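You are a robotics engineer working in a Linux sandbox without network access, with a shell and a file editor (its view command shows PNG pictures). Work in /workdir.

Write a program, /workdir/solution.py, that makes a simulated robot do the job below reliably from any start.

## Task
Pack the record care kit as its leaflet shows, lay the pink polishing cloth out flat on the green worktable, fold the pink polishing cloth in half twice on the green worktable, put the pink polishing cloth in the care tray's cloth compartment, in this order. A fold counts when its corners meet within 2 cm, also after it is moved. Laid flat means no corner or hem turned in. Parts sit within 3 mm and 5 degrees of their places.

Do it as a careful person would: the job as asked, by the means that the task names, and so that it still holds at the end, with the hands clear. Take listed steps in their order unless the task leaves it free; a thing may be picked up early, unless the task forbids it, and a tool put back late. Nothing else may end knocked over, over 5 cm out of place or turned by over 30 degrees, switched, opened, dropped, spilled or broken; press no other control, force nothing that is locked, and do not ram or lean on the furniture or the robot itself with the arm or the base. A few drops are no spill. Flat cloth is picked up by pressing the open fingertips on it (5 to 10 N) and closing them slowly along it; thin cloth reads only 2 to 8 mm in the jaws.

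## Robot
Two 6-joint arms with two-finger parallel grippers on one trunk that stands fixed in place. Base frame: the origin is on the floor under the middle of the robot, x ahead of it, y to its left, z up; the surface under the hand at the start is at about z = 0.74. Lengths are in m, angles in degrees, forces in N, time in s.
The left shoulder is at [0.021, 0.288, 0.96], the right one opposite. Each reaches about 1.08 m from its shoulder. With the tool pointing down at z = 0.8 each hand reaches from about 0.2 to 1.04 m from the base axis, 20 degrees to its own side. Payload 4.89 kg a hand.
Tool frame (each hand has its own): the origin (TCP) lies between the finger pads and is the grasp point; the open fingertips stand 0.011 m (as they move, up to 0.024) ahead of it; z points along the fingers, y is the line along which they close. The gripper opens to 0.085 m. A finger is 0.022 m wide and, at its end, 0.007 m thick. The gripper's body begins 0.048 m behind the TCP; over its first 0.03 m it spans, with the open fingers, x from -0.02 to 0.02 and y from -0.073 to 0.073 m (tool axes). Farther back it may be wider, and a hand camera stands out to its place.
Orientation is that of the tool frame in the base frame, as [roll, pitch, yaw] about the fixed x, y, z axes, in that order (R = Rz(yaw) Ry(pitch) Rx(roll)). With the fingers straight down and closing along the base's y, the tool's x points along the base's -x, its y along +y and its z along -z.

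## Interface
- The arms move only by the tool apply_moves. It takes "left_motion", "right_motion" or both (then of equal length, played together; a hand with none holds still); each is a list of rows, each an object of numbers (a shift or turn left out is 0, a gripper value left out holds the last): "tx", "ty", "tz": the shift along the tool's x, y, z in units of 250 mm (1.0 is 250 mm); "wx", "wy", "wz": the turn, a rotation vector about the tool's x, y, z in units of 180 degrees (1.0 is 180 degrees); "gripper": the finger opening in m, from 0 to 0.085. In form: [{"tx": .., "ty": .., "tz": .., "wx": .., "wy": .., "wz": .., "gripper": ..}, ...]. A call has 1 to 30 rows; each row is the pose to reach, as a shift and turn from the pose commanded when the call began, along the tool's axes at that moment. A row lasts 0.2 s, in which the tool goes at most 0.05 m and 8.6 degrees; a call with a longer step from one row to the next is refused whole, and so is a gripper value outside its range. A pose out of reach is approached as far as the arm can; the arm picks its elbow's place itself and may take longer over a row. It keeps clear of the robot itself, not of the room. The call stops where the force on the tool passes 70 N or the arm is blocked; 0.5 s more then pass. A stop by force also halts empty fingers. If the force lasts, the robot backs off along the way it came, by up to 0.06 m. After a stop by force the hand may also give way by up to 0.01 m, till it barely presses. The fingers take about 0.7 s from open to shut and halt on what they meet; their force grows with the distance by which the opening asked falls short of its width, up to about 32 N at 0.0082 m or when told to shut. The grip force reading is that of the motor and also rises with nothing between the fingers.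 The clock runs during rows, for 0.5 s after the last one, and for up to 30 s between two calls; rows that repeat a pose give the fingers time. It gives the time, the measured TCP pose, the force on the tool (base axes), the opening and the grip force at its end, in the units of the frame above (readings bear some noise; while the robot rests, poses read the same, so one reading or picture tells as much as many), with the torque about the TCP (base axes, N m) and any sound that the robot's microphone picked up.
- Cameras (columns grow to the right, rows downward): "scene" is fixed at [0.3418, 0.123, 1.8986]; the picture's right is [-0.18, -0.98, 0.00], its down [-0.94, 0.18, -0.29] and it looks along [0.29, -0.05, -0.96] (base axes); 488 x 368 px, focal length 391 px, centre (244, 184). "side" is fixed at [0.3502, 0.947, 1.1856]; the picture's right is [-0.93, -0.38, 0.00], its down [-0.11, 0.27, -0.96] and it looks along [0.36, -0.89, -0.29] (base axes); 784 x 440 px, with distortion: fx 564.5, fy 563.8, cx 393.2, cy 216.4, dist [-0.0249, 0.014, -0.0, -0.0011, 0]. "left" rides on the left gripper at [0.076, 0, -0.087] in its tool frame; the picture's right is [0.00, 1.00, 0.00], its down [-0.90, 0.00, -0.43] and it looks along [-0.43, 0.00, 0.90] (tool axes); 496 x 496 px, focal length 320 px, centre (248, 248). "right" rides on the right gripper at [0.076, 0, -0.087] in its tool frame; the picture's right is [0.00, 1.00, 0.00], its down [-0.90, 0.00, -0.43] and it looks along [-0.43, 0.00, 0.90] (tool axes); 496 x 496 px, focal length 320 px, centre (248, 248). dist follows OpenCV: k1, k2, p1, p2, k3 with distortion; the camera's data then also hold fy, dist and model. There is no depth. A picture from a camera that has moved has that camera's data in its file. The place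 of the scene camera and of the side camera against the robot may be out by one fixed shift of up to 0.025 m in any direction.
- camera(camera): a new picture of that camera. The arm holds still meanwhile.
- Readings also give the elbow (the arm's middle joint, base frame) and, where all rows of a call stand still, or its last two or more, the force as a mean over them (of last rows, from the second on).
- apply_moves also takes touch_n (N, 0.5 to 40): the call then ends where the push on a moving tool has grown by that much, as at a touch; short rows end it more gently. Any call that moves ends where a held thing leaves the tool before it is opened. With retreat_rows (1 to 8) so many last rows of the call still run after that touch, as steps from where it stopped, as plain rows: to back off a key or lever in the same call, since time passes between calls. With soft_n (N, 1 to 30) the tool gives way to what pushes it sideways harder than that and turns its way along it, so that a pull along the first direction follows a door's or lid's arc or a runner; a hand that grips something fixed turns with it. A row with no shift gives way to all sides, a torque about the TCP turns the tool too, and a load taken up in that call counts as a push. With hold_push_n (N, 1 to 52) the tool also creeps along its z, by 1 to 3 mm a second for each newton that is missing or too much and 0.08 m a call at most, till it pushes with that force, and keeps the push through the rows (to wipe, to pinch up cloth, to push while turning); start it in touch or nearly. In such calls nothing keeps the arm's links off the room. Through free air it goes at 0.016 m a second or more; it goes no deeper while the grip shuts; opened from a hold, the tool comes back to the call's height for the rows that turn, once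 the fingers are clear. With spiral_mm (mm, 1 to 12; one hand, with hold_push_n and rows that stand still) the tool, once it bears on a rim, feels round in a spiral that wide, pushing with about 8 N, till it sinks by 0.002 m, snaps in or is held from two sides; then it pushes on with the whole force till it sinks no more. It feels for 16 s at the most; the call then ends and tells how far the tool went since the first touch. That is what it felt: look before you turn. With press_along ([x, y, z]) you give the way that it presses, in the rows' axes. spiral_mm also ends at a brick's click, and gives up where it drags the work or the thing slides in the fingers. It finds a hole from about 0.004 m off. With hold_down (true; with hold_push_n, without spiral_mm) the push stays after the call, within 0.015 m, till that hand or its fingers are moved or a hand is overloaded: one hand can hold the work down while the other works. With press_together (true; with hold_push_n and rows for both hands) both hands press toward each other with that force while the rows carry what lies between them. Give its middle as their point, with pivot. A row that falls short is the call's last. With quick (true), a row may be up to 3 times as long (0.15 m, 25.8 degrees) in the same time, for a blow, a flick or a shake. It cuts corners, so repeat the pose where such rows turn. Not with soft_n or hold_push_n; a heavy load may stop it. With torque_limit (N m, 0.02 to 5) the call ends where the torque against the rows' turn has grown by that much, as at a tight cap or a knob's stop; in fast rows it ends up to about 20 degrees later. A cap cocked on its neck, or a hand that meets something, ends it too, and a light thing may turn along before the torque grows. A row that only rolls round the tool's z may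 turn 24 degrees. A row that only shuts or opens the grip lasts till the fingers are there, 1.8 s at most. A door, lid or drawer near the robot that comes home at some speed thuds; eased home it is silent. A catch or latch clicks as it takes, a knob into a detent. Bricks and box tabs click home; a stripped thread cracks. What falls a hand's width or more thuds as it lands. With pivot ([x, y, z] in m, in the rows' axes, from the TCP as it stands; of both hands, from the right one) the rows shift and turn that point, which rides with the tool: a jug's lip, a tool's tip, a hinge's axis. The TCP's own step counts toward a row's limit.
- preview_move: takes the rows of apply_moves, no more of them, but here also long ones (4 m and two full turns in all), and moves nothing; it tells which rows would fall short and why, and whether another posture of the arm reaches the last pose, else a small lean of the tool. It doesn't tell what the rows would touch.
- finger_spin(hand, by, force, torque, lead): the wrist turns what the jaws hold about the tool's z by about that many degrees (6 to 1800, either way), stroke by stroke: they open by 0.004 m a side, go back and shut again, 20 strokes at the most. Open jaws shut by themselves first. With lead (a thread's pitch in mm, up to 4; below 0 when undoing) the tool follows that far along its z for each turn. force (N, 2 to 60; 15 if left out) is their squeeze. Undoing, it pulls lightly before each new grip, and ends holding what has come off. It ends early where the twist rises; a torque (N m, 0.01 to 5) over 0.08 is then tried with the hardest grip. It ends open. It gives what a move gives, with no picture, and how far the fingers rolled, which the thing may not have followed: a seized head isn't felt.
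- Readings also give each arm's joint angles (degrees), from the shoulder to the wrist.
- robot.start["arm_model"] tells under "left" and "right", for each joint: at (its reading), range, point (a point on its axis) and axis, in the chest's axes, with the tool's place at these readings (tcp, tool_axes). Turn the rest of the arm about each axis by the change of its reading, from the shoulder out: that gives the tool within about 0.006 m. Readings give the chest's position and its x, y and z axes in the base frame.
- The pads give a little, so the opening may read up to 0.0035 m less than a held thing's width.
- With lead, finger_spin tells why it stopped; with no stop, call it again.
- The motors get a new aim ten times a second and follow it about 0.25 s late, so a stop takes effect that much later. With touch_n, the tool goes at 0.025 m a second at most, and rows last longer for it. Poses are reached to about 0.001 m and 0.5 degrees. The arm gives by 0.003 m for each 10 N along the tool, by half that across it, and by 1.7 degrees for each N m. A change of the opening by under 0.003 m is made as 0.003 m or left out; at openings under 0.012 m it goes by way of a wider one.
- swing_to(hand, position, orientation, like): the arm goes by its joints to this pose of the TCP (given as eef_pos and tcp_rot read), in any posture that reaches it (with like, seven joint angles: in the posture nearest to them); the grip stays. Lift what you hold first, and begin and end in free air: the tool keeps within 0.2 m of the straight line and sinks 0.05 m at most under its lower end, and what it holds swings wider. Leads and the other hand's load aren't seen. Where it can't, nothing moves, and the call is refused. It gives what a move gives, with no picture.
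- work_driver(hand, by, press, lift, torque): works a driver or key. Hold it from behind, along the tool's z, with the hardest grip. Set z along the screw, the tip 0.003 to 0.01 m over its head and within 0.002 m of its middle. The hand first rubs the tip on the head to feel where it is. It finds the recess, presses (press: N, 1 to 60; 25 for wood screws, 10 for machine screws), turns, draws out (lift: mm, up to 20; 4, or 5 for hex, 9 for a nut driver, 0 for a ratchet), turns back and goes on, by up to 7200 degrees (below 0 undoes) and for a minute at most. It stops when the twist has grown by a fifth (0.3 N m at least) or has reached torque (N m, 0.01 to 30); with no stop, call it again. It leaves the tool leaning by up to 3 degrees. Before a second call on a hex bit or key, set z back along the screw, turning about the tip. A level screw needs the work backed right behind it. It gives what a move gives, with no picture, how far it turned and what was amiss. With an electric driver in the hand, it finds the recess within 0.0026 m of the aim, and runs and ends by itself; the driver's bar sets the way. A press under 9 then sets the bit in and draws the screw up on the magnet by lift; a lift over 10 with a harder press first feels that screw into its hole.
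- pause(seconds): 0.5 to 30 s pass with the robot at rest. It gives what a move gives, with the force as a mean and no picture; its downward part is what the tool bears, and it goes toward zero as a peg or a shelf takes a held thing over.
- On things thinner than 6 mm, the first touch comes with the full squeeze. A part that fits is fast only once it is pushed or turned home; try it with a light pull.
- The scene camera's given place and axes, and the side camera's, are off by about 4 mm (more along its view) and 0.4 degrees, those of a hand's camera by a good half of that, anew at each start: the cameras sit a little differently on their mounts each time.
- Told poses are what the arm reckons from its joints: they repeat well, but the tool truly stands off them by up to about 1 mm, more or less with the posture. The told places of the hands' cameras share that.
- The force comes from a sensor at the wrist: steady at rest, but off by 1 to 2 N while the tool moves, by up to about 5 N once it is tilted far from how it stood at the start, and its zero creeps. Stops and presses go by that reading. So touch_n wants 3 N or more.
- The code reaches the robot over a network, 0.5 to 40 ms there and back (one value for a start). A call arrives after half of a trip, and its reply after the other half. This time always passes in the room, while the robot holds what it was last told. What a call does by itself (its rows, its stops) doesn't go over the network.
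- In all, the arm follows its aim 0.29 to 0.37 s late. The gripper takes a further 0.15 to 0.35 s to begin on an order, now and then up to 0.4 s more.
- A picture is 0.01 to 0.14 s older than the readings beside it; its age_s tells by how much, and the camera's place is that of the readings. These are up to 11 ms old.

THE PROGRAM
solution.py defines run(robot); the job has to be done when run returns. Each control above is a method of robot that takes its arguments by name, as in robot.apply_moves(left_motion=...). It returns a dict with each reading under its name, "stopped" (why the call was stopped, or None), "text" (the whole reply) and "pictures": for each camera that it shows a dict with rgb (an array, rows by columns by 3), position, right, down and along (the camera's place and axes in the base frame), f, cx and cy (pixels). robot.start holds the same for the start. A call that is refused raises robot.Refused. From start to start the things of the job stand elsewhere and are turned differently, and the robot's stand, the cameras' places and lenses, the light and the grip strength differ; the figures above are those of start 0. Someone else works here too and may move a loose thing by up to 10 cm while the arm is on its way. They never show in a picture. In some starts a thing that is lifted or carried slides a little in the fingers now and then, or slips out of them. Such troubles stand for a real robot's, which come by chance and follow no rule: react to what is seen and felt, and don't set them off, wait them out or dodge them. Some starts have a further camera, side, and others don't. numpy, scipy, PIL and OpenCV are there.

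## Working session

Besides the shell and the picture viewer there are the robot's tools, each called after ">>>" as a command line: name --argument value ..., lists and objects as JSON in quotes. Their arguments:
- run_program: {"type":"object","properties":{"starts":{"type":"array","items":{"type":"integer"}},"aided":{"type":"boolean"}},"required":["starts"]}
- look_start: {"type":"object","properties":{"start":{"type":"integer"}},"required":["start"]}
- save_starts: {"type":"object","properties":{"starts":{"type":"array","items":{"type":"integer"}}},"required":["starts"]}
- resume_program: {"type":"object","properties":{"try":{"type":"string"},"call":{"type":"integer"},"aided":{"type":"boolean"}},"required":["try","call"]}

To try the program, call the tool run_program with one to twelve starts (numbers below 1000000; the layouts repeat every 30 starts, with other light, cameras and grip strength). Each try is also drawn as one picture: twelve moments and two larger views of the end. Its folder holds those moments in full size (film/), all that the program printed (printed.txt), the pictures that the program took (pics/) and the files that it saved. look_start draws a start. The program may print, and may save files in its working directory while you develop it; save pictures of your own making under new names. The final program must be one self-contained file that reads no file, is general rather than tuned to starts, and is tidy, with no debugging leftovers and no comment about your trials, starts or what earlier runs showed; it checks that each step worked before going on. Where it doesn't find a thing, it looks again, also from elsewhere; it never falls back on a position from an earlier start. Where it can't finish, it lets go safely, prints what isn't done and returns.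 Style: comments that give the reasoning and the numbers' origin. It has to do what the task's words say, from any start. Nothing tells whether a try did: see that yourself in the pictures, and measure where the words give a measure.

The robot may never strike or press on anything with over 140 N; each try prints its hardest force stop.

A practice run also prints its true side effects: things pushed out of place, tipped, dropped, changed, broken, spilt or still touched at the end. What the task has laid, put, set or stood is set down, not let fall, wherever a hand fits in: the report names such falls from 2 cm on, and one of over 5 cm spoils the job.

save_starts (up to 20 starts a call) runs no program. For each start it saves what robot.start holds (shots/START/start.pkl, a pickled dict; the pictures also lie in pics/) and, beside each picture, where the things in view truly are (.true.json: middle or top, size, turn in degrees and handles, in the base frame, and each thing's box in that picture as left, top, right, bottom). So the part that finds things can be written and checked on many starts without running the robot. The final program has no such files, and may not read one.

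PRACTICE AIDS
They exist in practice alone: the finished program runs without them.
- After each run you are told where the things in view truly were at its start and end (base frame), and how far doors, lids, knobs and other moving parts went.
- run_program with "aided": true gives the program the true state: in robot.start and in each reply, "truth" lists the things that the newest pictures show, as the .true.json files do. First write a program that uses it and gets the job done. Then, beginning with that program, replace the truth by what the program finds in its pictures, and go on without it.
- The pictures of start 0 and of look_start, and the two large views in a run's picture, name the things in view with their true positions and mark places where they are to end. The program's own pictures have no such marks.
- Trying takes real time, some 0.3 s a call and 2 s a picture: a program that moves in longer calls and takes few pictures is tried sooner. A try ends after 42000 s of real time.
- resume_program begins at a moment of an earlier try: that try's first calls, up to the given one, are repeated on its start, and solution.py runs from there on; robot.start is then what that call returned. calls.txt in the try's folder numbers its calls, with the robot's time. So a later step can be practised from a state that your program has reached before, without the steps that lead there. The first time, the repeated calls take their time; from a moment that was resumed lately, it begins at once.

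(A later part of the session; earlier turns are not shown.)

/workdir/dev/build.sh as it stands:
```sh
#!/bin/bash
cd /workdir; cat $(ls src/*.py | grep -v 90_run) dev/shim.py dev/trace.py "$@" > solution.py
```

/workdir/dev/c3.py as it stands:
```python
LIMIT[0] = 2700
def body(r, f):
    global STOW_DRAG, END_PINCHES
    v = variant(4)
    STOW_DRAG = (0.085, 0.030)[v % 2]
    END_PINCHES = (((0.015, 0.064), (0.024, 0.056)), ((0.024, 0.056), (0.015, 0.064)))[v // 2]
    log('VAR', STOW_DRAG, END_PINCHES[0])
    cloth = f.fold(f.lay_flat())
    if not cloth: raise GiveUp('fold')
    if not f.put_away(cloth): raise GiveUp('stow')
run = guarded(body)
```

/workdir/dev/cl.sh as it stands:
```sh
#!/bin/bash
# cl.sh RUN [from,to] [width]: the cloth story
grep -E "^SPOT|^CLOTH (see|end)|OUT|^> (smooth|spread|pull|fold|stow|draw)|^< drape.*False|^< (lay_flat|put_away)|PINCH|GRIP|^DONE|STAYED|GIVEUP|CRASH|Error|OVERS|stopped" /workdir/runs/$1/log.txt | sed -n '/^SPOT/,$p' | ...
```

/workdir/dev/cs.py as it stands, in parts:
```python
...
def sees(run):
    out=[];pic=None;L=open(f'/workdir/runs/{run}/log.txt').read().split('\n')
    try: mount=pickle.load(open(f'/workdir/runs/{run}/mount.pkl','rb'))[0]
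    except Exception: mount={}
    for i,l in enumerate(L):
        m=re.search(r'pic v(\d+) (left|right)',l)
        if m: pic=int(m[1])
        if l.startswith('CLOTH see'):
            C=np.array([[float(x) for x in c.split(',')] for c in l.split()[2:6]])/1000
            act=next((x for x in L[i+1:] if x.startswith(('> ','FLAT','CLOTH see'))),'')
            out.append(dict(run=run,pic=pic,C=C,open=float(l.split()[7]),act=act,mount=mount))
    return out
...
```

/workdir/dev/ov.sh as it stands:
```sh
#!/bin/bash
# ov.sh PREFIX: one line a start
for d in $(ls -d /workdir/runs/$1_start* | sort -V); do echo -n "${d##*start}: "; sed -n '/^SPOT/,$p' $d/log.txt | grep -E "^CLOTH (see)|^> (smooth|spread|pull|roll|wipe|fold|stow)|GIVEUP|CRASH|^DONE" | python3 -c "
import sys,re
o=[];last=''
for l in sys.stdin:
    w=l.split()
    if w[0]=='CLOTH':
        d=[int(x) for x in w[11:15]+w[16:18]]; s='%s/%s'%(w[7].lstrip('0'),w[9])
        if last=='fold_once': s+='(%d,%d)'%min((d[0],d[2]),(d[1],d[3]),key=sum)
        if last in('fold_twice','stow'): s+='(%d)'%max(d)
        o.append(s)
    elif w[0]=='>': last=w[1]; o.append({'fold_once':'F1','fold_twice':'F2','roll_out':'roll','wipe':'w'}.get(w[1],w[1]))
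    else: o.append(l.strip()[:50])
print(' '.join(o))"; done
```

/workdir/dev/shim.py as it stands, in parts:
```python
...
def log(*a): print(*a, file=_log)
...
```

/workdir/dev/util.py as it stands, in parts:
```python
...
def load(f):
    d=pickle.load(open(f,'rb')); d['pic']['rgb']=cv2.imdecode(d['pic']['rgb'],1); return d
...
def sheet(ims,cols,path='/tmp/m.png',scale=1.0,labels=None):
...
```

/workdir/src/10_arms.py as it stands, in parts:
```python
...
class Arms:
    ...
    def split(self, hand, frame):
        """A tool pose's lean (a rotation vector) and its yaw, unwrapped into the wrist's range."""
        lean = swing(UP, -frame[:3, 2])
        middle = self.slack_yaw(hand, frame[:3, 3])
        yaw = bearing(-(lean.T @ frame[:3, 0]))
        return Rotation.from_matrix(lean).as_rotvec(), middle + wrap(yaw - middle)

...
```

```bash
cd /workdir; cat dev/shim.py dev/trace.py dev/state2.py dev/r2.py; cat dev/sh.py dev/zs.py dev/cq.py
```

```text
# ---- development shim (not part of the final program)
import time as _time, pickle as _pickle, os as _os
np.set_printoptions(precision=4, suppress=True, linewidth=220)
_log = open('log.txt', 'w', buffering=1)
def log(*a): print(*a, file=_log)
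TRUTH = {}
class Spy:
    """Wraps the robot: logs calls, keeps the truth, saves pictures with their data."""
    def __init__(s, robot):
        s._r = robot; s.Refused = robot.Refused; s.n = 0; s.t0 = _time.time(); s.tag = ''
        s.start = dict(robot.start); s.note(robot.start); s.last = s.start; s.calls = 0
        if 'left_eef_pos' not in s.start:
            s.start.update(robot.pause(seconds=0.5))
        if 'arm_model' not in s.start:
            s.start['arm_model'] = {'left': {'point': [[0.06, 0.42, 0]]}, 'right': {'point': [[0.06, -0.42, 0]]}}
        s.meta = []
    def note(s, r):
        for t in r.get('truth', []) or []: TRUTH[t['name']] = t
    def camera(s, camera):
        r = s._r.camera(camera=camera); s.note(r); s.calls += 1
        p = r['pictures'][camera]; s.n += 1
        _pickle.dump(dict(pic={k: (cv2.imencode('.png', v)[1] if k == 'rgb' else v) for k, v in p.items()}, camera=camera, truth=r.get('truth'), all=dict(TRUTH), tag=s.tag,
                          last={k: v for k, v in s.last.items() if k not in ('pictures', 'truth', 'text')}), open('v%03d.pkl' % s.n, 'wb'))
        log(' [%d] pic v%03d' % (s.calls, s.n), camera, s.tag)
        return r
    def preview_move(s, **kw):
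        r = s._r.preview_move(**kw); s.calls += 1
        if any('fall short' in k for k in r): log(' [%d] preview' % s.calls, r['text'].replace('\n', ' | ')[:300])
        return r
    def __getattr__(s, name):
        f = getattr(s._r, name)
        def call(**kw):
            t0 = _time.time(); r = f(**kw); s.last = r; s.calls += 1
            hs = [h for h in HANDS if h + '_motion' in kw] or HANDS
            n = len(kw.get(hs[0] + '_motion', []))
            log(' [%d]' % s.calls, name[:5], n, {k: v for k, v in kw.items() if 'motion' not in k} or '', 'real %.0f/%.0f' % (_time.time() - t0, _time.time() - s.t0), 't', r.get('time'), r['stopped'] or '',
                *[(h[0], r[h + '_eef_pos'], r[h + '_tcp_rot'], r[h + '_ft_force'], r[h + '_finger_gap']) for h in hs],
                *[l for l in r['text'].split('\n') if not l.startswith(('time', 'left', 'right', 'chest', 'truth'))])
            return r
        return call

def _short(x):
    if isinstance(x, Part): return x.name
    if isinstance(x, np.ndarray): return ('T%s/%.0f' % (x[:3, 3].round(4), angle_between(x[:3, 2], UP))) if x.shape == (4, 4) else str(x.round(3)) if x.size < 9 else 'arr'
    if isinstance(x, (tuple, list)): return '(' + ','.join(map(_short, x[:6])) + ')'
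    if isinstance(x, dict): return '{' + ','.join(_short(k) for k in x) + '}'
    if isinstance(x, (float, np.floating)): return '%.4g' % x
    if isinstance(x, (bool, np.bool_, int, str, type(None), np.integer)): return str(x)
    return '.'
SPY = []
def trace(owner, *names, enter=False):
    for name in names:
        def wrap_(f, name=name):
            def g(*a, **k):
                args = ','.join(s for s in map(_short, a) if s != '.')
                if enter:
                    log('>', name, args)
                    if SPY: old, SPY[0].tag = SPY[0].tag, name + ':' + args[:24]
                r = f(*a, **k)
                if enter and SPY: SPY[0].tag = old
                log('<', name, args[:40] if enter else args[:120], '->', _short(r)); return r
            return g
        if owner is None: globals()[name] = wrap_(globals()[name])
        else: setattr(owner, name, wrap_(getattr(owner, name)))
TN = dict(zip([p.name for p in KIT], ['green bubble level', 'walnut record brush', 'purple stylus gel pot', 'black stylus scale', 'silver record weight', 'red stylus box', 'yellow stylus brush', 'orange cleaner bottle', 'blue cleaner bottle', 'brass spindle adapter']))
def report_parts():
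    t = TRUTH.get('record care tray')
    if not t: return
    T = pose([*t['centre'][:2], 0], spin(UP, t['yaw'])); bad = []
    for p in KIT:
        q = TRUTH.get(TN[p.name])
        if q and (dist(p.middle(T @ p.pocket), q['centre']) > 0.003 or q['tilt'] > 4): bad.append((p.name, q['centre'], q['tilt']))
    log('RESULT parts not seated:', bad)
STATE = {'040_start9': ('gASVYAIAAAAAAAB9lCiMBGxlZnSUjBZudW1weS5fY29yZS5tdWx0aWFycmF5lIwMX3JlY29uc3RydWN0lJOUjAVudW1weZSMB25kYXJyYXmUk5RLAIWUQwFilIeUUpQoSwFLBEsEhpRoBYwFZHR5cGWUk5SMAmY4lImIh5RSlChLA4wBPJROTk5K/////0r/////SwB0lGKJQ4AAAAAAAADwPwAAAAAAAAAAAAAAAAAAAAAAAAAAAAAAAAAAAAAAAAAAAAAAAAAA8D8AAAAAAAAAAAAAAAAAAAAAAAAAAAAAAAAAAAAAAAAAAAAAAAAAAPA/AAAAAAAAAAAAAAAAAAAAAAAAAAAAAAAAAAAAAAAAAAAAAAAAAADwP5R0lGKMBXJpZ2h0lGgEaAdLAIWUaAmHlFKUKEsBSwRLBIaUaBGJQ4BOqnR++//vP68azw5192A/zYjM4PMOF79wSgL3GPJEP9NBsa4U+GC/RGLXde7/7z/lIEiBouNsv1ROiOXGt14/muO4PcAkFT/pLMZBAORsP7vOkfPy/+8/gY/bmxUNMj8AAAAAAAAAAAAAAAAAAAAAAAAAAAAAAAAAAAAAAADwP5R0lGJ1aARoB0sAhZRoCYeUUpQoSwFLBEsEhpRoEYlDgPu7UpgJxD4/5HnXxP//7z8AAAAAAAAAAOxlk68YeeI/5HnXxP//77/qu1KYCcQ+PwAAAAAAAAAAr0QcjUPxz78AAAAAAAAAAAAAAAAAAAAA/v//////7z8AAAAAAAAAAAAAAAAAAAAAAAAAAAAAAAAAAAAAAAAAAAAAAAAAAPA/lHSUYoaULg==', [0.58, 0.15], [0.62, -0.23]), '040_start11': ('gASVYAIAAAAAAAB9lCiMBGxlZnSUjBZudW1weS5fY29yZS5tdWx0aWFycmF5lIwMX3JlY29uc3RydWN0lJOUjAVudW1weZSMB25kYXJyYXmUk5RLAIWUQwFilIeUUpQoSwFLBEsEhpRoBYwFZHR5cGWUk5SMAmY4lImIh5RSlChLA4wBPJROTk5K/////0r/////SwB0lGKJQ4AAAAAAAADwPwAAAAAAAAAAAAAAAAAAAAAAAAAAAAAAAAAAAAAAAAAAAAAAAAAA8D8AAAAAAAAAAAAAAAAAAAAAAAAAAAAAAAAAAAAAAAAAAAAAAAAAAPA/AAAAAAAAAAAAAAAAAAAAAAAAAAAAAAAAAAAAAAAAAAAAAAAAAADwP5R0lGKMBXJpZ2h0lGgEaAdLAIWUaAmHlFKUKEsBSwRLBIaUaBGJQ4CGH3z43f/vPwTS6IBh90I/bnqg8Yg2dz/YdAcB+JhWvzxlkQcTOEO/2HK1s/3/7z+/c5OIF0VWPwVOIVlDjku/p/d5FrQ1d79Ei3zo8FJWv2DldWLc/+8/aSNVIduCRb8AAAAAAAAAAAAAAAAAAAAAAAAAAAAAAAAAAAAAAADwP5R0lGJ1aARoB0sAhZRoCYeUUpQoSwFLBEsEhpRoEYlDgKCPAXwyOkA/Gx0rvv//7z8AAAAAAAAAAA9ONcO4eOI/HR0rvv//77+TjwF8MjpAPwAAAAAAAAAAnWwOUir6z78AAAAAAAAAAAAAAAAAAAAA+v//////7z8AAAAAAAAAAAAAAAAAAAAAAAAAAAAAAAAAAAAAAAAAAAAAAAAAAPA/lHSUYoaULg==',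 [0.58, 0.15], [0.62, -0.23]), '040_start14': ('gASVYAIAAAAAAAB9lCiMBGxlZnSUjBZudW1weS5fY29yZS5tdWx0aWFycmF5lIwMX3JlY29uc3RydWN0lJOUjAVudW1weZSMB25kYXJyYXmUk5RLAIWUQwFilIeUUpQoSwFLBEsEhpRoBYwFZHR5cGWUk5SMAmY4lImIh5RSlChLA4wBPJROTk5K/////0r/////SwB0lGKJQ4AAAAAAAADwPwAAAAAAAAAAAAAAAAAAAAAAAAAAAAAAAAAAAAAAAAAAAAAAAAAA8D8AAAAAAAAAAAAAAAAAAAAAAAAAAAAAAAAAAAAAAAAAAAAAAAAAAPA/AAAAAAAAAAAAAAAAAAAAAAAAAAAAAAAAAAAAAAAAAAAAAAAAAADwP5R0lGKMBXJpZ2h0lGgEaAdLAIWUaAmHlFKUKEsBSwRLBIaUaBGJQ4AqBKLj7P/vPyZhZ4tO/W4/3Z42g441YL9bQSaElmVIv3IBUKFH/G6/0Smn7vD/7z934SUQI3YwP9l0Ucsnzmk/wN47A4U3YD9/RXV8EvEvvxz5G9T7/+8/aJIQU1C7az8AAAAAAAAAAAAAAAAAAAAAAAAAAAAAAAAAAAAAAADwP5R0lGJ1aARoB0sAhZRoCYeUUpQoSwFLBEsEhpRoEYlDgJSnbiGTXCk/Iyfz9f//7z8AAAAAAAAAAILlbkStd+I/JCfz9f//778sp24hk1wpPwAAAAAAAAAA9ITflEzTyb8AAAAAAAAAAAAAAAAAAAAA/v//////7z8AAAAAAAAAAAAAAAAAAAAAAAAAAAAAAAAAAAAAAAAAAAAAAAAAAPA/lHSUYoaULg==', [0.58, 0.2], [0.62, -0.18])}
TIMES = {'040_start9': 303.5, '040_start11': 222, '040_start14': 215.5}

KEY = []
def resumed(body):
    def run(robot):
        import base64
        try:
            r = Spy(robot); SPY.append(r); r.camera('scene')
            key = min(STATE, key=lambda k: abs(TIMES[k] - r.start['time'])); KEY.append(key)
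            bench = Bench(r); bench.mount, bench.tray = _pickle.loads(base64.b64decode(STATE[key][0])); bench.packed = list(KIT)
            f = Folder(bench); f.spot = np.array(STATE[key][1]); tx, ty = STATE[key][2]
            P = f.plan.points; f.bare = (P[..., 0] > tx - 0.32) & (P[..., 0] < tx + 0.27) & (P[..., 1] > ty + 0.19) & (P[..., 1] < ty + 0.69); f.far_x = tx + 0.21
            f.place = truth('start')[:, :2].mean(0) - [0, 0.06]
            body(r, f); log('DONE')
        except GiveUp as e: log('GIVEUP', e)
        except Exception:
            import traceback; log('CRASH', traceback.format_exc())
        SPY[0].camera('scene'); truth('end')
    return run
def shot(tag, cams=('side',)):
    for c in cams: SPY[0].camera(c)
    return truth(tag)
import sys; from util import *
# sh.py cols scale run:n,n,n ...
cols=int(sys.argv[1]); sc=float(sys.argv[2]); ims=[];lab=[]
for a in sys.argv[3:]:
    r,ns=a.split(':')
    for n in ns.split(','):
        if '-' in n: rng=range(int(n.split('-')[0]),int(n.split('-')[1])+1)
        else: rng=[int(n)]
        for k in rng:
            d=load(f'/workdir/runs/{r}/v{k:03d}.pkl'); ims.append(d['pic']['rgb']); lab.append(f"{r[4:]} v{k} {d['tag']}")
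sheet(ims,cols,scale=sc,labels=lab)
"""zs.py cols scale RUN:n,n-m : pictures cropped about the cloth"""
import sys; from util import *; from scipy import ndimage
def crop(run,n,h=150):
    d=load(f'/workdir/runs/{run}/v{n:03d}.pkl'); im=d['pic']['rgb']; H,W=im.shape[:2]
    r,g,b=np.moveaxis(im.astype(float)+10,-1,0); m=ndimage.binary_opening((r>1.35*g)&(b>g)&(r>1.15*b),iterations=2); lb,k=ndimage.label(m)
    y,x=map(int,ndimage.center_of_mass(lb==np.bincount(lb.ravel())[1:].argmax()+1)) if k else (H//2,W//2)
    if d['camera'] in('left','right'): return (255*(im/255.)**0.7).astype('u1')[::1,::1][40:400,68:428].copy() if h>=180 else cv2.resize((255*(im[40:400,68:428]/255.)**0.7).astype('u1'),(2*h,2*h),interpolation=cv2.INTER_AREA)
    y=np.clip(y,h,H-h); x=np.clip(x,h,W-h); return (255*(im[y-h:y+h,x-h:x+h]/255.)**0.7).astype('u1')
if __name__=='__main__':
    ims=[];lab=[]; h=int(sys.argv[3])
    for a in sys.argv[4:]:
        r,ns=a.split(':')
        for n in ns.split(','):
            for k in range(int(n.split('-')[0]),int(n.split('-')[-1])+1): ims.append(crop(r,k,h)); lab.append(f'{r[9:]} v{k}')
    sheet(ims,int(sys.argv[1]),scale=float(sys.argv[2]),labels=lab)
"""cq.py cols RUN#k ... : chosen 'see' results, straightened and with stretched contrast"""
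import sys; from cs import *
ims=[];lab=[]
for a in sys.argv[2:]:
    run,ks=a.split('#'); S=sees(run)
    for k in ks.split(','):
        e=S[int(k)]; im=top(e,0.34,0.00105)[0]; ims.append((255*np.clip((im/255.-.1)*1.35,0,1)).astype('u1')); lab.append(f"{run[9:]}#{k} {e['open']}")
sheet(ims,int(sys.argv[1]),labels=lab)
```

```bash
cd /workdir/dev; for s in 3 5 9; do grep -E "pic v|^> " ../runs/046_start$s/log.txt | sed -n '/^> fold_twice/,$p' | tr '\n' ';' | sed 's/\[[0-9]*\] pic //g' | cut -c1-600; echo; done; sed -n '/^> stow/,/^< stow/p' ../runs/046_start9/log.txt | cut -c1-230
```

```text
> fold_twice ; v046 side fold_twice:; v047 scene fold_twice:; v048 right ;> put_away ; v049 right put_away:;> stow ; v050 side stow:; v051 scene stow:; v052 right put_away:; v053 right put_away:; v054 scene ;

> fold_twice ; v046 side fold_twice:; v047 scene fold_twice:; v048 right ;> put_away ; v049 right put_away:;> stow ; v050 side stow:; v051 scene stow:; v052 right put_away:; v053 right put_away:; v054 scene ;

> fold_twice ; v033 side fold_twice:; v034 scene fold_twice:; v035 right ;> put_away ; v036 right put_away:;> stow ; v037 side stow:; v038 scene stow:; v039 right put_away:; v040 right put_away:; v041 scene ;

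> stow 
 [160] apply 8 {'quick': True} real 6/1670 t 284.5  ('r', [0.5944, 0.2071, 0.856], [-180.0, -0.1, -119.9], [0.2, -0.5, -0.1], 0.0644)
 [161] apply 4  real 4/1674 t 286.0  ('r', [0.5947, 0.2075, 0.7867], [180.0, 0.0, -119.4], [0.0, -0.4, 0.1], 0.0644)
 [162] apply 4  real 9/1683 t 287.5  ('r', [0.5949, 0.207, 0.7604], [180.0, 0.0, -119.5], [-0.3, -0.5, 0.2], 0.0644)
 [163] apply 8 {'hold_push_n': 7.0} real 59/1742 t 292.6  ('r', [0.5953, 0.2075, 0.7636], [-179.8, 0.1, -119.8], [0.3, -0.8, 8.5], 0.0044)
 [164] apply 2  real 14/1756 t 293.6  ('r', [0.5945, 0.2068, 0.7689], [-179.8, 0.0, -119.9], [0.0, -0.8, -0.9], 0.0044)
  PINCH r 595,207 g64 lean0 -> 4.4;
< take  -> True
 [165] apply 25  real 65/1822 t 299.3  ('r', [0.4939, -0.2128, 0.9674], [-179.9, -0.2, -134.8], [0.0, -0.3, 0.2], 0.0044)
 [166] pic v037 side stow:
CLOTH hanging 502,-204,228 499,-210,209 500,-206,215 500,-213,202 open 0.16 top 233 d 20 7 15 28 x 13 8
  GRIP r:3/7 837 [0.7062 0.708 ]
 [167] apply 12  real 33/1856 t 302.5  ('r', [0.6274, -0.0778, 0.786], [-180.0, -0.2, -134.8], [0.1, -0.9, -0.2], 0.0044)
< drape (right),[0.706 0.708],0.165,0.025 -> True
 [168] apply 7 {'hold_push_n': 4.0} real 27/1883 t 305.0  ('r', [0.6273, -0.078, 0.7776], [-180.0, -0.2, -134.8], [0.3, -1.0, 1.5], 0.0448)
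 [169] pic v038 scene stow:
CLOTH letgo 634,-66,38 635,-71,25 633,-67,26 622,-66,16 open 0.26 top 40 d 14 5 15 25 x 12 17
 [170] apply 1  real 11/1895 t 305.9  ('r', [0.6273, -0.078, 0.7776], [-180.0, -0.2, -134.8], [0.4, -0.9, 1.6], 0.0448)
 [171] apply 2  real 11/1907 t 307.0  ('r', [0.6274, -0.0781, 0.827], [-180.0, -0.2, -134.8], [0.2, -0.3, -0.6], 0.0448)
< stow  -> None
```

```bash
cd /workdir/dev; cat > zz.py <<'E'
import sys; from util import *; from zs import crop; from scipy import ndimage
# zz.py cols h scale RUN:n,..  tight zoom on the pink
cols,h,sc=int(sys.argv[1]),int(sys.argv[2]),float(sys.argv[3]); ims=[];lab=[]
for a in sys.argv[4:]:
    run,ns=a.split(':')
    for n in ns.split(','):
        d=load(f'/workdir/runs/{run}/v{int(n):03d}.pkl'); im=d['pic']['rgb']; H,W=im.shape[:2]
        r,g,b=np.moveaxis(im.astype(float)+10,-1,0); m=ndimage.binary_opening((r>1.35*g)&(b>g)&(r>1.15*b),iterations=2); lb,k=ndimage.label(m)
        y,x=map(int,ndimage.center_of_mass(lb==np.bincount(lb.ravel())[1:].argmax()+1)) if k else (H//2,W//2)
        y=np.clip(y,h,H-h); x=np.clip(x,h,W-h); ims.append(cv2.resize((255*(im[y-h:y+h,x-h:x+h]/255.)**0.8).astype('u1'),None,fx=sc,fy=sc,interpolation=cv2.INTER_CUBIC)); lab.append(f'{run[4:]} v{n}')
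sheet(ims,cols,labels=lab)
E
python zz.py 3 110 1.7 046_start3:48 046_start5:48 046_start9:35 046_start3:52 046_start5:52 046_start9:39
```

```text
(no output)
```

View /tmp/m.png

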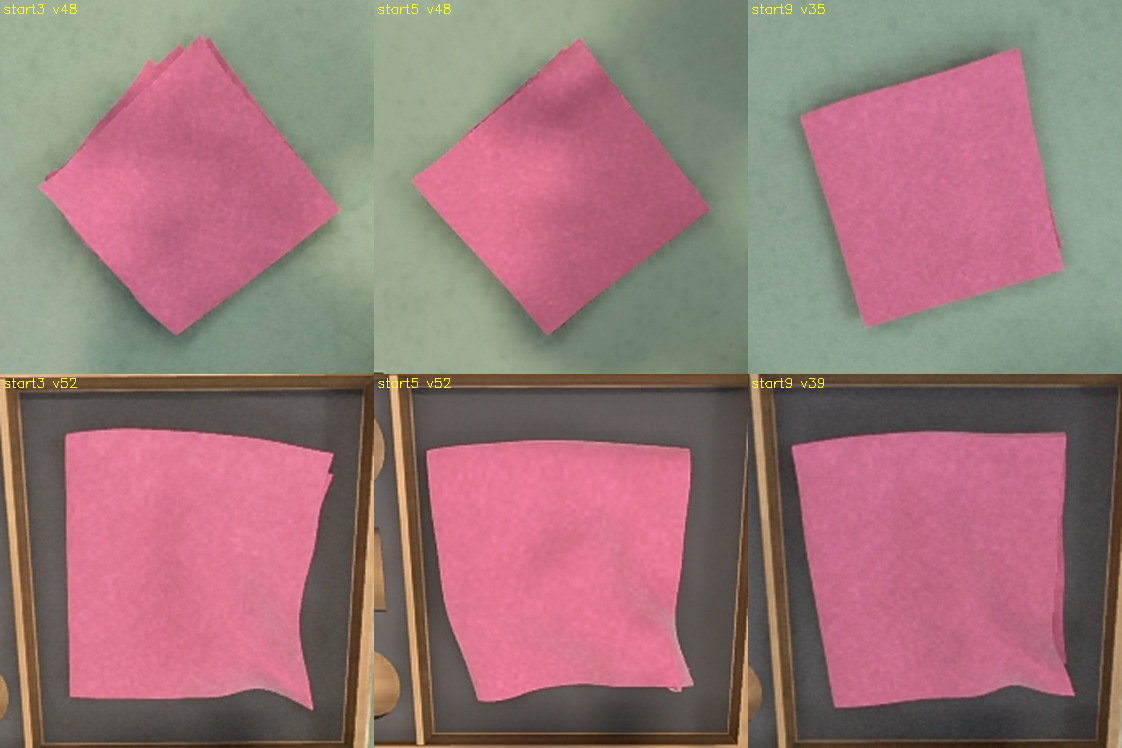

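```bash
cd /workdir; dev/ov.sh 049; cat dev/cs.py; cat > dev/gs.py <<'E'
"""gs.py PREFIX..: spreads by what was held"""
import sys,glob,re,collections
rows=[]
for p in sys.argv[1:]:
  for d in sorted(glob.glob(f'/workdir/runs/{p}_start*')):
    op=None;prev=None;grip=None;k=-1
    for l in open(d+'/log.txt'):
        w=l.split()
        if l.startswith('> ') and w[1] in('spread','pull','smooth','fold_once','fold_twice','stow'): op=w[1];grip=None
        if l.startswith('  GRIP'): grip=w[1:4]
        if l.startswith('CLOTH see'):
            k+=1; o=float(w[7])
            if op=='spread': rows.append((d.split('/')[-1],k,prev,o,grip))
            prev=o;op=None
G=collections.defaultdict(list)
for d,k,p,o,g in rows:
    if not g: key='nohang'
    else:
        (a,da),(b,db)=[map(int,x[2:].split('/')) for x in g[:2]]
        key='adjacent' if max(da,db)<36 and (a-b)%2 else 'diag' if max(da,db)<36 and a!=b else 'one' if min(da,db)<36 else 'none'
    G[key+('<.85' if p<.85 else '>')].append('%.2f>%.2f'%(p,o)+('[%s#%d]'%(d.replace('_start','/'),k) if key=='adjacent' and o<.85 else ''))
for k in sorted(G): print(k,len(G[k]),' '.join(G[k]).replace('0.','.'))
E
python dev/gs.py 046 049
```

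```text
30: .26/53 pull .3/38 spread .42/45 pull .79/24 spread .82/31 spread .97/15 smooth .98/14 F1 .51/17(10,9) F2 .29/29(73) GIVEUP fold
32: .3/61 pull .51/40 spread .76/38 spread .94/20 smooth 1.0/8 F1 .52/11(2,4) F2 .27/14(13) stow .27/43(38) GIVEUP stow
34: .36/64 pull .82/22 spread .95/18 smooth .98/6 F1 .52/14(4,2) F2 .27/18(13) stow .26/50(60) GIVEUP stow
36: .33/56 pull .7/42 spread .86/25 smooth .99/9 F1 .52/6(6,2) F2 .27/14(9) stow .28/48(56) GIVEUP stow
38: .33/57 pull .81/31 spread .96/20 smooth 1.0/12 spread .96/20 smooth 1.0/15 spread .99/18 smooth .98/12 spread .98/13 smooth 1.0/10 spread .96/16 smooth .99/10 pull .44/43 spread .33/51 pull .54/37 spread .67/31 GIVEUP dev time
40: .25/56 pull .35/39 spread .4/39 pull .5/59 spread .7/32 spread .91/25 smooth .93/26 spread .95/20 smooth .98/12 F1 .51/20(3,18) F2 .27/22(21) stow .22/51(26) GIVEUP stow
42: .3/64 pull .34/38 spread .45/43 pull .47/36 spread .48/37 pull .28/38 pull .51/32 spread .69/32 spread .74/31 spread .84/35 smooth .91/29 spread .77/32 GIVEUP dev time
43: .33/59 pull .96/16 spread .95/18 smooth .99/13 spread .89/28 smooth .97/13 spread .96/17 smooth .99/14 spread .97/17 smooth .98/14 spread .85/27 smooth .97/16 spread .94/15 pull pull .58/35 spread .33/37 GIVEUP dev time
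46: .28/61 pull .53/46 spread .79/34 pull .46/39 spread .86/28 smooth .93/11 spread .9/22 smooth 1.0/10 F1 .52/10(5,5) F2 .3/26(57) GIVEUP fold
47: .33/63 pull .39/43 spread .47/38 pull .67/31 spread .86/32 smooth .94/17 spread .92/18 smooth .93/18 spread .9/23 smooth .96/18 spread .92/29 smooth .98/15 spread .94/23 smooth .98/20 spread .83/32 GIVEUP dev time
50: .31/64 pull .8/21 spread .46/43 spread .84/32 smooth .92/29 spread .92/24 smooth 1.0/18 F1 .52/17(14,7) F2 .28/21(35) GIVEUP fold
53: .3/67 pull .79/26 spread .87/30 smooth .94/19 spread .92/17 smooth .94/11 spread .94/20 smooth .98/14 spread .99/16 F1 .55/17(37,18) GIVEUP fold
"""cs.py: all 'see' results of runs, straightened, with true corners.  cs.py cols first last RUN..."""
import sys,re,runpy,pickle; from util import *
G=runpy.run_path('/workdir/solution.py'); G=G['run'].__globals__
def sees(run):
    out=[];pic=None;L=open(f'/workdir/runs/{run}/log.txt').read().split('\n')
    try: mount=pickle.load(open(f'/workdir/runs/{run}/mount.pkl','rb'))[0]
    except Exception: mount={}
    for i,l in enumerate(L):
        m=re.search(r'pic v(\d+) (left|right)',l)
        if m: pic=int(m[1])
        if l.startswith('CLOTH see'):
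            C=np.array([[float(x) for x in c.split(',')] for c in l.split()[2:6]])/1000
            act=next((x for x in L[i+1:] if x.startswith(('> ','FLAT','CLOTH see'))),'')
            out.append(dict(run=run,pic=pic,C=C,open=float(l.split()[7]),act=act,mount=mount))
    return out
def view(e):
    d=load(f"/workdir/runs/{e['run']}/v{e['pic']:03d}.pkl"); return G['View'](d['pic'],e['mount'].get(d['camera'],np.eye(4)),d['last'].get(d['camera']+'_finger_gap',.085))
def top(e,size=0.36,cell=0.0012,marks=True):
    V=view(e); o=G['Outline'].find(V); mid=o.middle if o else e['C'][:,:2].mean(0); P=G['Plan'](mid-size/2,mid+size/2,cell)
    im=np.ascontiguousarray(P.straighten(V,V.rgb,.742)[0][::-1,::-1].clip(0,255).astype('u1')); n=P.shape[0]
    px=lambda p:tuple(int(v) for v in (n-1-P.index(p))[::-1])
    if marks:
        for k,c in enumerate(e['C']): cv2.putText(im,str(k),px(c[:2]),0,.4,(255,255,255) if c[2]<.004 else (0,255,255),1); cv2.circle(im,px(c[:2]),1,(255,255,255),-1)
    return im,px,V,o
if __name__=='__main__':
    cols,a,b=map(int,sys.argv[1:4]); ims=[];lab=[]
    for run in sys.argv[4:]:
        S=sees(run)
        for k in range(a,b+1):
            if k<len(S): ims.append(top(S[k])[0]); lab.append(f"{run[9:]}#{k} {S[k]['open']} {S[k]['act'][2:9]}")
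            elif b-a+1==cols: ims.append(np.zeros((10,10,3),'u1')); lab.append('')
    sheet(ims,cols,labels=lab)
adjacent<.85 45 .81>.94 .66>.92 .49>.70[046/12#4] .70>.96 .80>.98 .83>.90 .40>.42[046/18#11] .61>.68[046/18#14] .68>.88 .81>.97 .56>.82[046/21#15] .82>.86 .76>.97 .65>.80[046/24#16] .80>.82[046/24#17] .81>.91 .57>.84[046/27#19] .84>.80[046/27#20] .79>.92 .54>.81[046/28#15] .81>.71[046/28#16] .71>.74[046/28#17] .74>.80[046/28#18] .80>.79[046/28#19] .79>.84[046/28#20] .84>.89 .76>.93 .83>.99 .28>.39[046/7#11] .82>.91 .79>.82[049/30#4] .82>.97 .51>.76[049/32#2] .76>.94 .82>.95 .70>.86 .81>.96 .70>.91 .69>.74[049/42#8] .74>.84[049/42#9] .53>.79[049/46#2] .46>.86 .67>.86 .46>.84[049/50#3] .79>.87
adjacent> 67 .94>.97 .92>.89 .89>.93 .93>.93 .93>.92 .92>.95 .95>.92 .92>.92 .92>.94 .98>.95 .95>.93 .93>.95 .95>.92 .92>.93 .93>.92 .92>.92 .92>.93 .93>.92 .92>.95 .95>.91 .91>.98 .90>.97 .88>.82[046/18#17] .86>.86 .97>.90 .90>.88 .88>.96 .96>.95 .95>.97 .91>1.00 .92>.98 .93>.95 .95>.86 .86>.92 .92>.92 .92>.96 .96>1.00 .94>.96 .96>.91 .91>.97 .97>.93 .93>.97 .97>.96 .96>.98 .91>.91 .91>.99 1.00>.96 1.00>.99 .98>.98 1.00>.96 .93>.95 .91>.77[049/42#11] .96>.95 .99>.89 .97>.96 .99>.97 .98>.85 .93>.90 .94>.92 .93>.90 .96>.92 .98>.94 .98>.83[049/47#14] .92>.92 .94>.92 .94>.94 .98>.99
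diag<.85 9 .34>.44 .28>.34 .52>.43 .27>.33 .35>.37 .30>.42 .35>.40 .34>.45 .39>.47
nohang<.85 32 .51>.51 .51>.51 .51>.51 .51>.51 .51>.51 .51>.51 .51>.51 .51>.51 .51>.51 .51>.51 .51>.51 .51>.51 .51>.51 .51>.51 .51>.51 .47>.45 .54>.41 .82>.77 .77>.29 .58>.54 .54>.54 .54>.50 .50>.50 .50>.39 .74>.70 .70>.70 .70>.70 .30>.26 .48>.24 .44>.33 .58>.33 .80>.46
nohang> 3 .96>.94 .94>.95 .97>.94
none<.85 1 .27>.43
one<.85 18 .27>.46 .36>.66 .29>.51 .42>.73 .37>.61 .68>.68 .25>.22 .51>.53 .53>.56 .42>.65 .25>.27 .43>.54 .36>.43 .24>.24 .54>.67 .50>.70 .47>.48 .51>.69
```

```bash
cd /workdir; dev/build.sh dev/c0.py dev/c3.py; cd dev; python cq.py 4 049_start38#1,2,3,5 049_start43#1,2,3,5 049_start47#4,5,9,11; for s in 38 43 47; do ./cl.sh 049_start$s 1,200 150 | grep -E "^(see|  GRIP)" | head -14; done
```

```text
see 704,432,2 715,345,4 736,227,1 580,340,1 open 0.33 top 57 d 88 120 193 154 x 207 135
see 459,316,2 616,376,1 706,149,1 468,68,3 open 0.81 top 31 d 168 244 251 248 x 298 342
  GRIP l:1/14 r:2/19 233 [1. 0.]
see 454,313,2 706,316,12 718,73,13 498,89,1 open 0.96 top 20 d 252 243 221 228 x 357 308
see 488,321,2 741,318,10 746,65,7 520,97,1 open 1.0 top 12 d 253 253 228 226 x 363 313
  GRIP l:1/11 r:2/9 233 [1. 0.]
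see 454,326,2 706,322,11 710,76,11 490,101,1 open 0.96 top 20 d 252 246 222 228 x 358 309
see 489,331,2 742,322,11 740,70,7 515,107,1 open 1.0 top 15 d 253 252 228 226 x 362 313
  GRIP l:1/8 r:2/10 233 [1. 0.]
see 452,330,2 704,325,9 707,78,9 485,104,1 open 0.99 top 18 d 252 247 224 228 x 359 311
see 486,333,2 740,325,9 737,72,6 513,109,1 open 0.98 top 12 d 254 253 227 226 x 362 313
  GRIP l:1/9 r:2/7 233 [1. 0.]
see 455,333,2 709,325,8 708,77,8 485,107,1 open 0.98 top 13 d 254 248 225 228 x 360 313
see 488,333,2 744,326,7 740,73,8 515,109,1 open 1.0 top 10 d 256 253 228 226 x 362 316
see 685,404,1 703,303,1 764,221,1 580,271,1 open 0.33 top 59 d 103 102 191 169 x 199 127
see 405,263,2 650,333,1 727,101,1 485,37,1 open 0.96 top 16 d 255 244 250 240 x 360 339
  GRIP l:1/12 r:2/22 233 [1. 0.]
see 443,261,2 694,267,12 713,25,18 504,47,1 open 0.95 top 18 d 251 243 211 223 x 359 291
see 478,272,2 730,269,13 738,16,5 508,50,1 open 0.99 top 13 d 252 253 233 224 x 365 312
  GRIP l:0/10 r:3/24 191 [-1. -0.]
see 434,245,1 679,266,13 688,11,4 466,66,18 open 0.89 top 28 d 246 255 229 183 x 345 292
see 401,246,1 650,264,13 667,11,6 442,41,3 open 0.97 top 13 d 250 254 227 209 x 355 305
  GRIP l:1/3 r:2/1 233 [1. 0.]
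see 462,278,1 708,278,3 710,34,1 498,60,3 open 0.96 top 17 d 246 244 214 221 x 348 303
see 491,277,1 737,278,1 744,26,5 522,60,3 open 0.99 top 14 d 246 252 225 219 x 356 306
  GRIP l:1/2 r:2/0 232 [1. 0.]
see 464,281,1 704,279,1 711,36,1 499,62,3 open 0.97 top 17 d 240 243 214 222 x 348 299
see 492,275,1 725,278,1 752,30,5 529,59,3 open 0.98 top 14 d 233 249 225 219 x 357 294
see 565,453,1 573,364,1 639,249,1 477,326,1 open 0.33 top 63 d 89 133 179 155 x 217 103
see 615,282,12 562,241,1 510,28,1 456,223,1 open 0.39 top 43 d 68 219 202 170 x 275 108
  GRIP l:0/25 r:2/2 233 [1. 0.]
see 700,268,17 633,187,1 715,31,1 523,132,1 open 0.47 top 38 d 106 176 217 224 x 238 123
see 512,266,9 631,187,1 679,-4,1 477,36,2 open 0.67 top 31 d 143 197 206 233 x 318 216
  GRIP l:0/10 r:3/24 224 [-1. -0.]
see 454,281,14 669,228,1 651,-2,1 459,46,14 open 0.86 top 32 d 222 231 198 235 x 345 278
see 428,291,10 650,230,1 631,1,1 431,51,10 open 0.94 top 17 d 230 230 206 240 x 354 283
  GRIP l:0/16 r:3/18 233 [-1. -0.]
see 465,276,10 681,221,1 667,-11,1 466,44,11 open 0.92 top 18 d 223 232 209 232 x 351 279
see 432,284,6 653,227,1 642,-2,1 439,48,12 open 0.93 top 18 d 228 229 209 236 x 355 279
  GRIP l:1/15 r:2/2 233 [1. 0.]
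see 517,312,6 717,253,1 712,33,1 495,74,1 open 0.9 top 23 d 209 220 221 239 x 340 285
see 527,305,7 741,247,1 740,23,2 509,69,1 open 0.96 top 18 d 222 224 236 237 x 353 292
```

View /tmp/m.png

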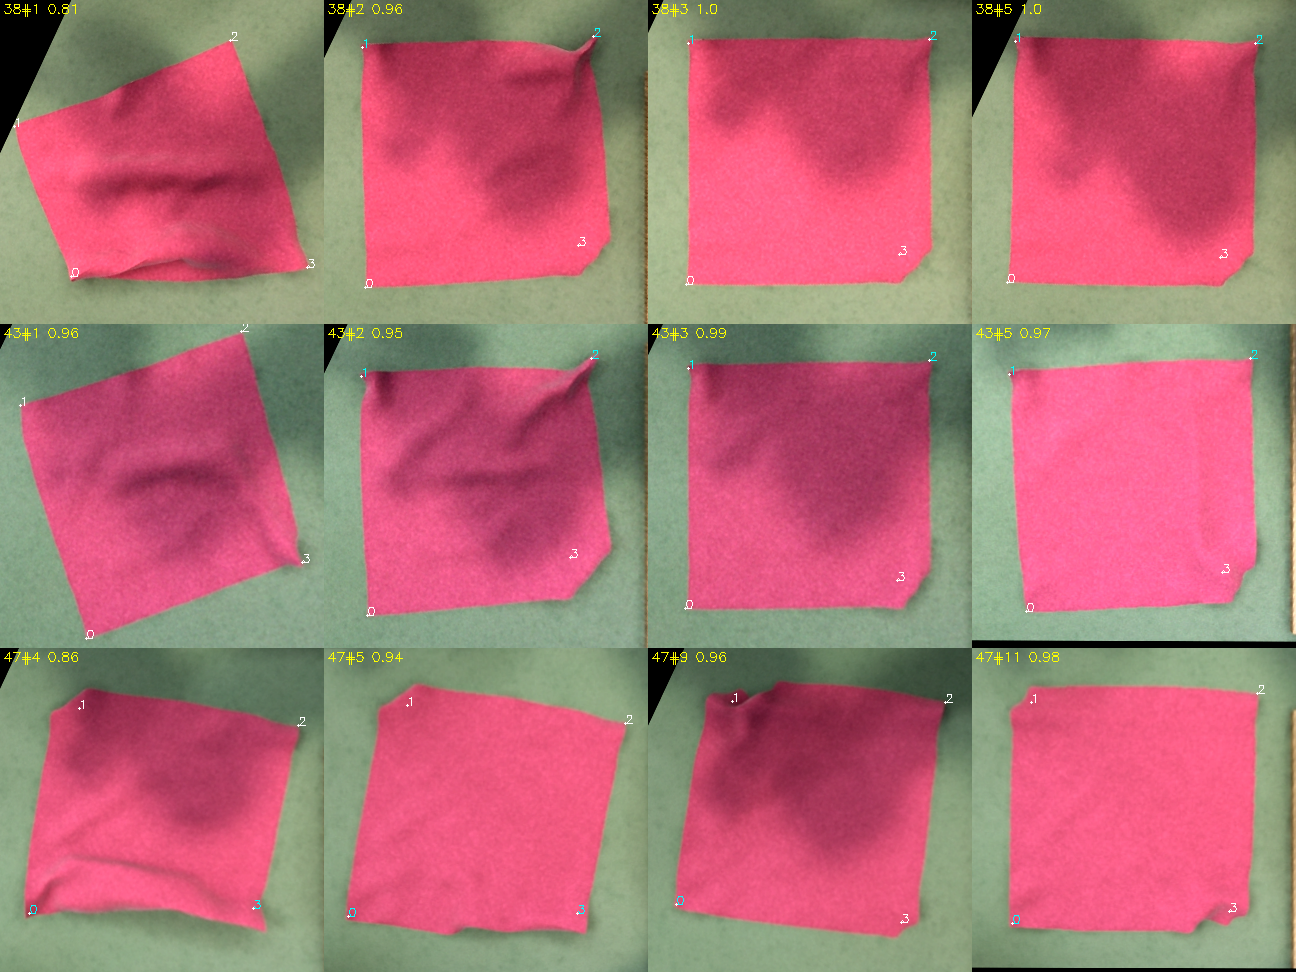

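```bash
cd /workdir/dev; for s in 38 43 47; do echo $s; grep -E "^CLOTH hanging|pic v.* (side|scene) spread" ../runs/049_start$s/log.txt | grep -B1 hanging | grep -v '^--' | paste - - | sed -E 's/ \[[0-9]+\] pic //; s/spread[^\t]*//' | head -6 | cut -c1-170; done; for s in 1 9 21 7 27; do grep -E "^CLOTH hanging" ../runs/046_start$s/log.txt | head -1; done
```

```text
38
v023 side 	CLOTH hanging 390,300,48 409,312,298 420,76,301 425,65,79 open 0.14 top 305 d 251 236 222 240 x 339 330
v028 side 	CLOTH hanging 384,318,54 413,316,296 416,80,292 409,91,81 open 0.13 top 308 d 244 236 211 230 x 338 311
v032 side 	CLOTH hanging 385,324,56 410,314,292 415,81,294 409,91,80 open 0.2 top 306 d 238 233 214 235 x 341 308
v036 side 	CLOTH hanging 393,327,54 412,315,294 415,81,291 402,90,78 open 0.19 top 306 d 241 234 214 238 x 342 312
v040 side 	CLOTH hanging 397,315,54 409,314,290 416,79,288 409,86,95 open 0.16 top 306 d 236 235 193 233 x 333 300
v052 side 	CLOTH hanging 714,142,98 738,109,283 763,256,308 756,263,87 open 0.13 top 317 d 189 151 221 129 x 244 250
43
v022 side 	CLOTH hanging 396,258,50 404,259,289 418,27,305 413,18,73 open 0.13 top 305 d 239 233 232 242 x 345 324
v027 side 	CLOTH hanging 745,248,276 765,265,85 739,19,77 761,71,295 open 0.14 top 299 d 193 247 225 179 x 303 286
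v031 side 	CLOTH hanging 391,278,67 410,265,286 412,33,285 406,64,95 open 0.13 top 303 d 220 232 193 216 x 329 277
v035 side 	CLOTH hanging 400,278,69 412,265,286 413,34,285 411,54,91 open 0.13 top 304 d 218 231 195 225 x 326 287
v039 side 	CLOTH hanging 747,267,287 794,253,89 747,9,94 763,49,276 open 0.19 top 304 d 204 249 187 219 x 322 278
47
v021 side 	CLOTH hanging 403,258,306 439,178,139 413,32,286 339,137,122 open 0.3 top 306 d 189 209 208 229 x 227 109
v027 side 	CLOTH hanging 750,260,294 765,237,83 751,7,100 761,50,301 open 0.13 top 316 d 213 231 206 210 x 319 287
v031 side 	CLOTH hanging 758,256,291 765,228,79 761,-1,96 758,44,295 open 0.16 top 306 d 214 230 204 212 x 323 284
v035 side 	CLOTH hanging 410,296,102 412,273,272 413,33,286 397,67,87 open 0.17 top 305 d 172 240 203 230 x 321 277
v039 side 	CLOTH hanging 758,256,303 751,248,87 727,17,81 755,40,286 open 0.19 top 303 d 216 232 208 217 x 328 288
v043 side 	CLOTH hanging 761,255,306 743,230,67 733,-6,85 738,23,291 open 0.17 top 306 d 241 237 208 234 x 343 305
CLOTH hanging 435,334,76 421,325,292 411,86,286 405,83,67 open 0.15 top 305 d 217 239 219 253 x 326 331
CLOTH hanging 434,280,76 421,274,288 413,33,286 391,30,67 open 0.12 top 303 d 212 241 220 254 x 325 331
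CLOTH hanging 421,391,76 421,375,297 409,138,286 401,137,61 open 0.14 top 305 d 222 238 225 255 x 329 336
CLOTH hanging 415,411,54 411,415,295 413,182,286 402,161,74 open 0.19 top 302 d 241 233 213 251 x 326 337
CLOTH hanging 403,337,75 422,325,289 415,81,286 392,81,69 open 0.11 top 305 d 215 244 218 256 x 332 330
```

```bash
cd /workdir/dev; python zz.py 4 90 1.7 049_start38:23,28,32,36 049_start43:22,27,31,35; grep -E "pic v.* side spread" ../runs/046_start{1,9,21,7}/log.txt | sort -u -t: -k1,1 | cut -c1-60
```

```text
../runs/046_start1/log.txt: [78] pic v022 side spread:{left,
../runs/046_start21/log.txt: [90] pic v023 side spread:{left
../runs/046_start7/log.txt: [77] pic v021 side spread:{left,
../runs/046_start9/log.txt: [76] pic v021 side spread:{left,
```

View /tmp/m.png

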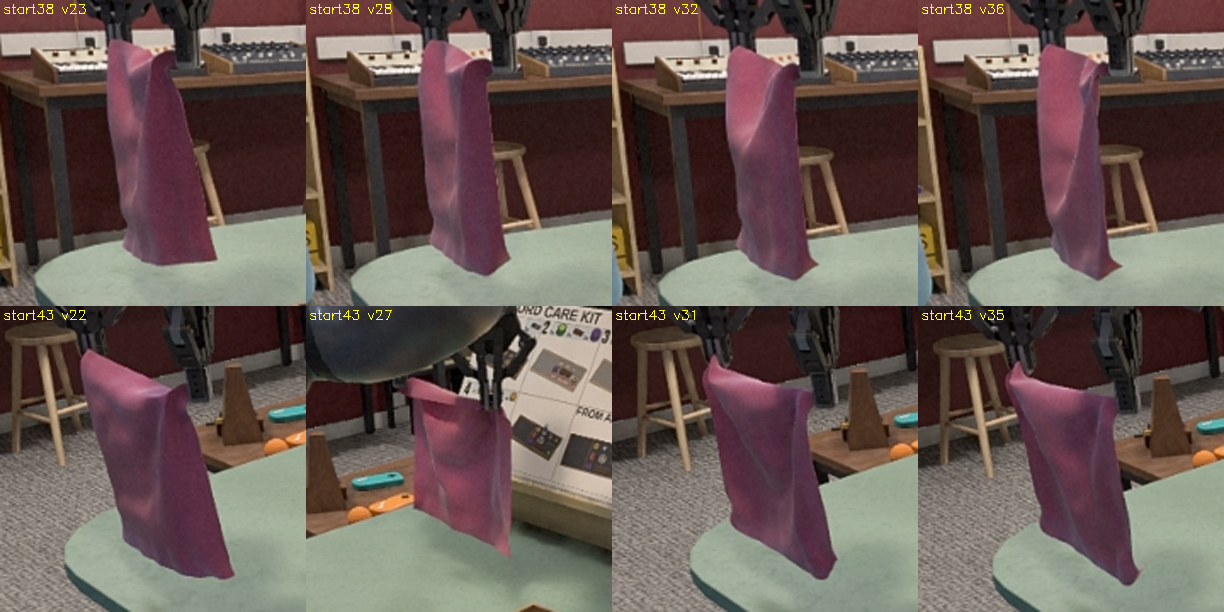

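```bash
cd /workdir; cat > dev/de.py <<'E'
"""de.py PREFIX..: per corner, how far it is drawn in from the parallelogram of the others; by round"""
import sys,glob,re,numpy as np
for p in sys.argv[1:]:
  for d in sorted(glob.glob(f'/workdir/runs/{p}_start*')):
    op='';grip='';out=[];any_=False;last=None
    for l in open(d+'/log.txt'):
        w=l.split()
        if l.startswith('> ') and w[1] in('spread','pull','smooth','fold_once','fold_twice','stow'): op=w[1][:2];grip=''
        if l.startswith('  PINCH') and last is not None:
            for m in re.finditer(r'[lr] (\d+),(-?\d+) g(\d+)[^;]*-> ([\d.]+)',l):
                dd=np.linalg.norm(last[:,:2]-[int(m[1]),int(m[2])],axis=1)
                if float(m[4])>.6: grip+=(str(dd.argmin()) if dd.min()<36 else 'x')+("'" if int(m[3])<52 else '')
        if l.startswith('CLOTH see'):
            C=np.array([[float(x) for x in c.split(',')] for c in w[2:6]]); last=C; o=float(w[7]); s=''
            if o>.85:
                D=lambda i,j:np.linalg.norm(C[i%4]-C[j%4])
                s=''.join('<%d>'%i for i in range(4) if max(D(i,i+1),D(i,i-1))<240 and D(i,i+2)<min(322,D(i+1,i+3)-25) )
                any_|=bool(s)
            out.append(f'{op}{grip}:{int(o*100)}{s}');op='';grip=''
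    if any_: print(d.split('/')[-1].replace('_start','/'),' '.join(out[1:]))
E
python dev/de.py 03{6,7,8,9} 040 046 049 | cut -c1-420
```

```text
037/4 pu3:86<1> sp23:97 :87
040/12 sp02:33 sp:33 pu3:40 sp03:82 :82 :82 :82 :90<3> :87
046/1 pu3:81 sp12:94 sp03:97 fox'x':52 fox'x':28 :28 pux:27 sp2'x':46 pu2:36 spx'2:66 sp01:92<1><3> sp32:89 sp01:93 sp32:93 sp01:92 sp32:95 sp01:92 sp32:92 sp01:94<3>
046/18 pu3:83 sp12:90 sp03:97 fox'x':51 fox'x':26 st0:24 :24 pu3:28 spx'1':34 pu2:40 spx2:42 pu0:37 spx0:61 sp23:68 sp1'0':68 sp30:88<1> sp21:82 pu3:52 sp13:43
046/21 pu3:81 sp12:97 fox'x':52 fox'x':28 :28 pux:25 sp2'x':22 pu2:27 sp13:33 pux:47 spx:45 pu1':51 sp1x:53 spx'3:56 sp10:82 sp23:86<1><3> sp10:86
049/36 pu3:70 sp23:86<0> sm:99 fox'x':52 fox'x':27 stx:28
049/38 pu3:81 sp12:96<3> sm:100<3> sp12:96<3> sm:100<3> sp12:99<3> sm:98<3> sp12:98<3> sm:100<3> sp12:96<3> sm:99<3> pu0:44 sp10:33 pu1:54 sp21:67
049/40 pux:35 sp1x:40 pu1:50 sp3x:70 sp32:91<0> sm:93<0> sp32:95 sm:98 fox'x':51 fox'x':27 stx:22
049/43 pu3:96 sp12:95<3> sm:99<3> sp30':89<3> sm:97<3> sp12:96<3> sm:99<3> sp12:97<3> sm:98<3> sp03:85 sm:97<3> sp2:94<3> pu3:57 spx1':33
049/47 pu2:39 sp02:47 pu3:67 sp03:86<1><3> sm:94<1> sp03:92<1><3> sm:93<1><3> sp12:90<1><3> sm:96<1><3> sp03:92<3> sm:98<1><3> sp03:94<1> sm:98<1><3> sp03:83
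```

```bash
cd /workdir/dev; sed -i 's/im=top(e,0.34,0.00105)\[0\]/im=top(e,0.32,float(__import__("os").environ.get("CELL",.00105)))[0]/' cq.py; python cq.py 4 046_start1#11,12,13,16,17,19 046_start28#16,19 049_start53#5,7,8 049_start40#8
```

```text
(no output)
```

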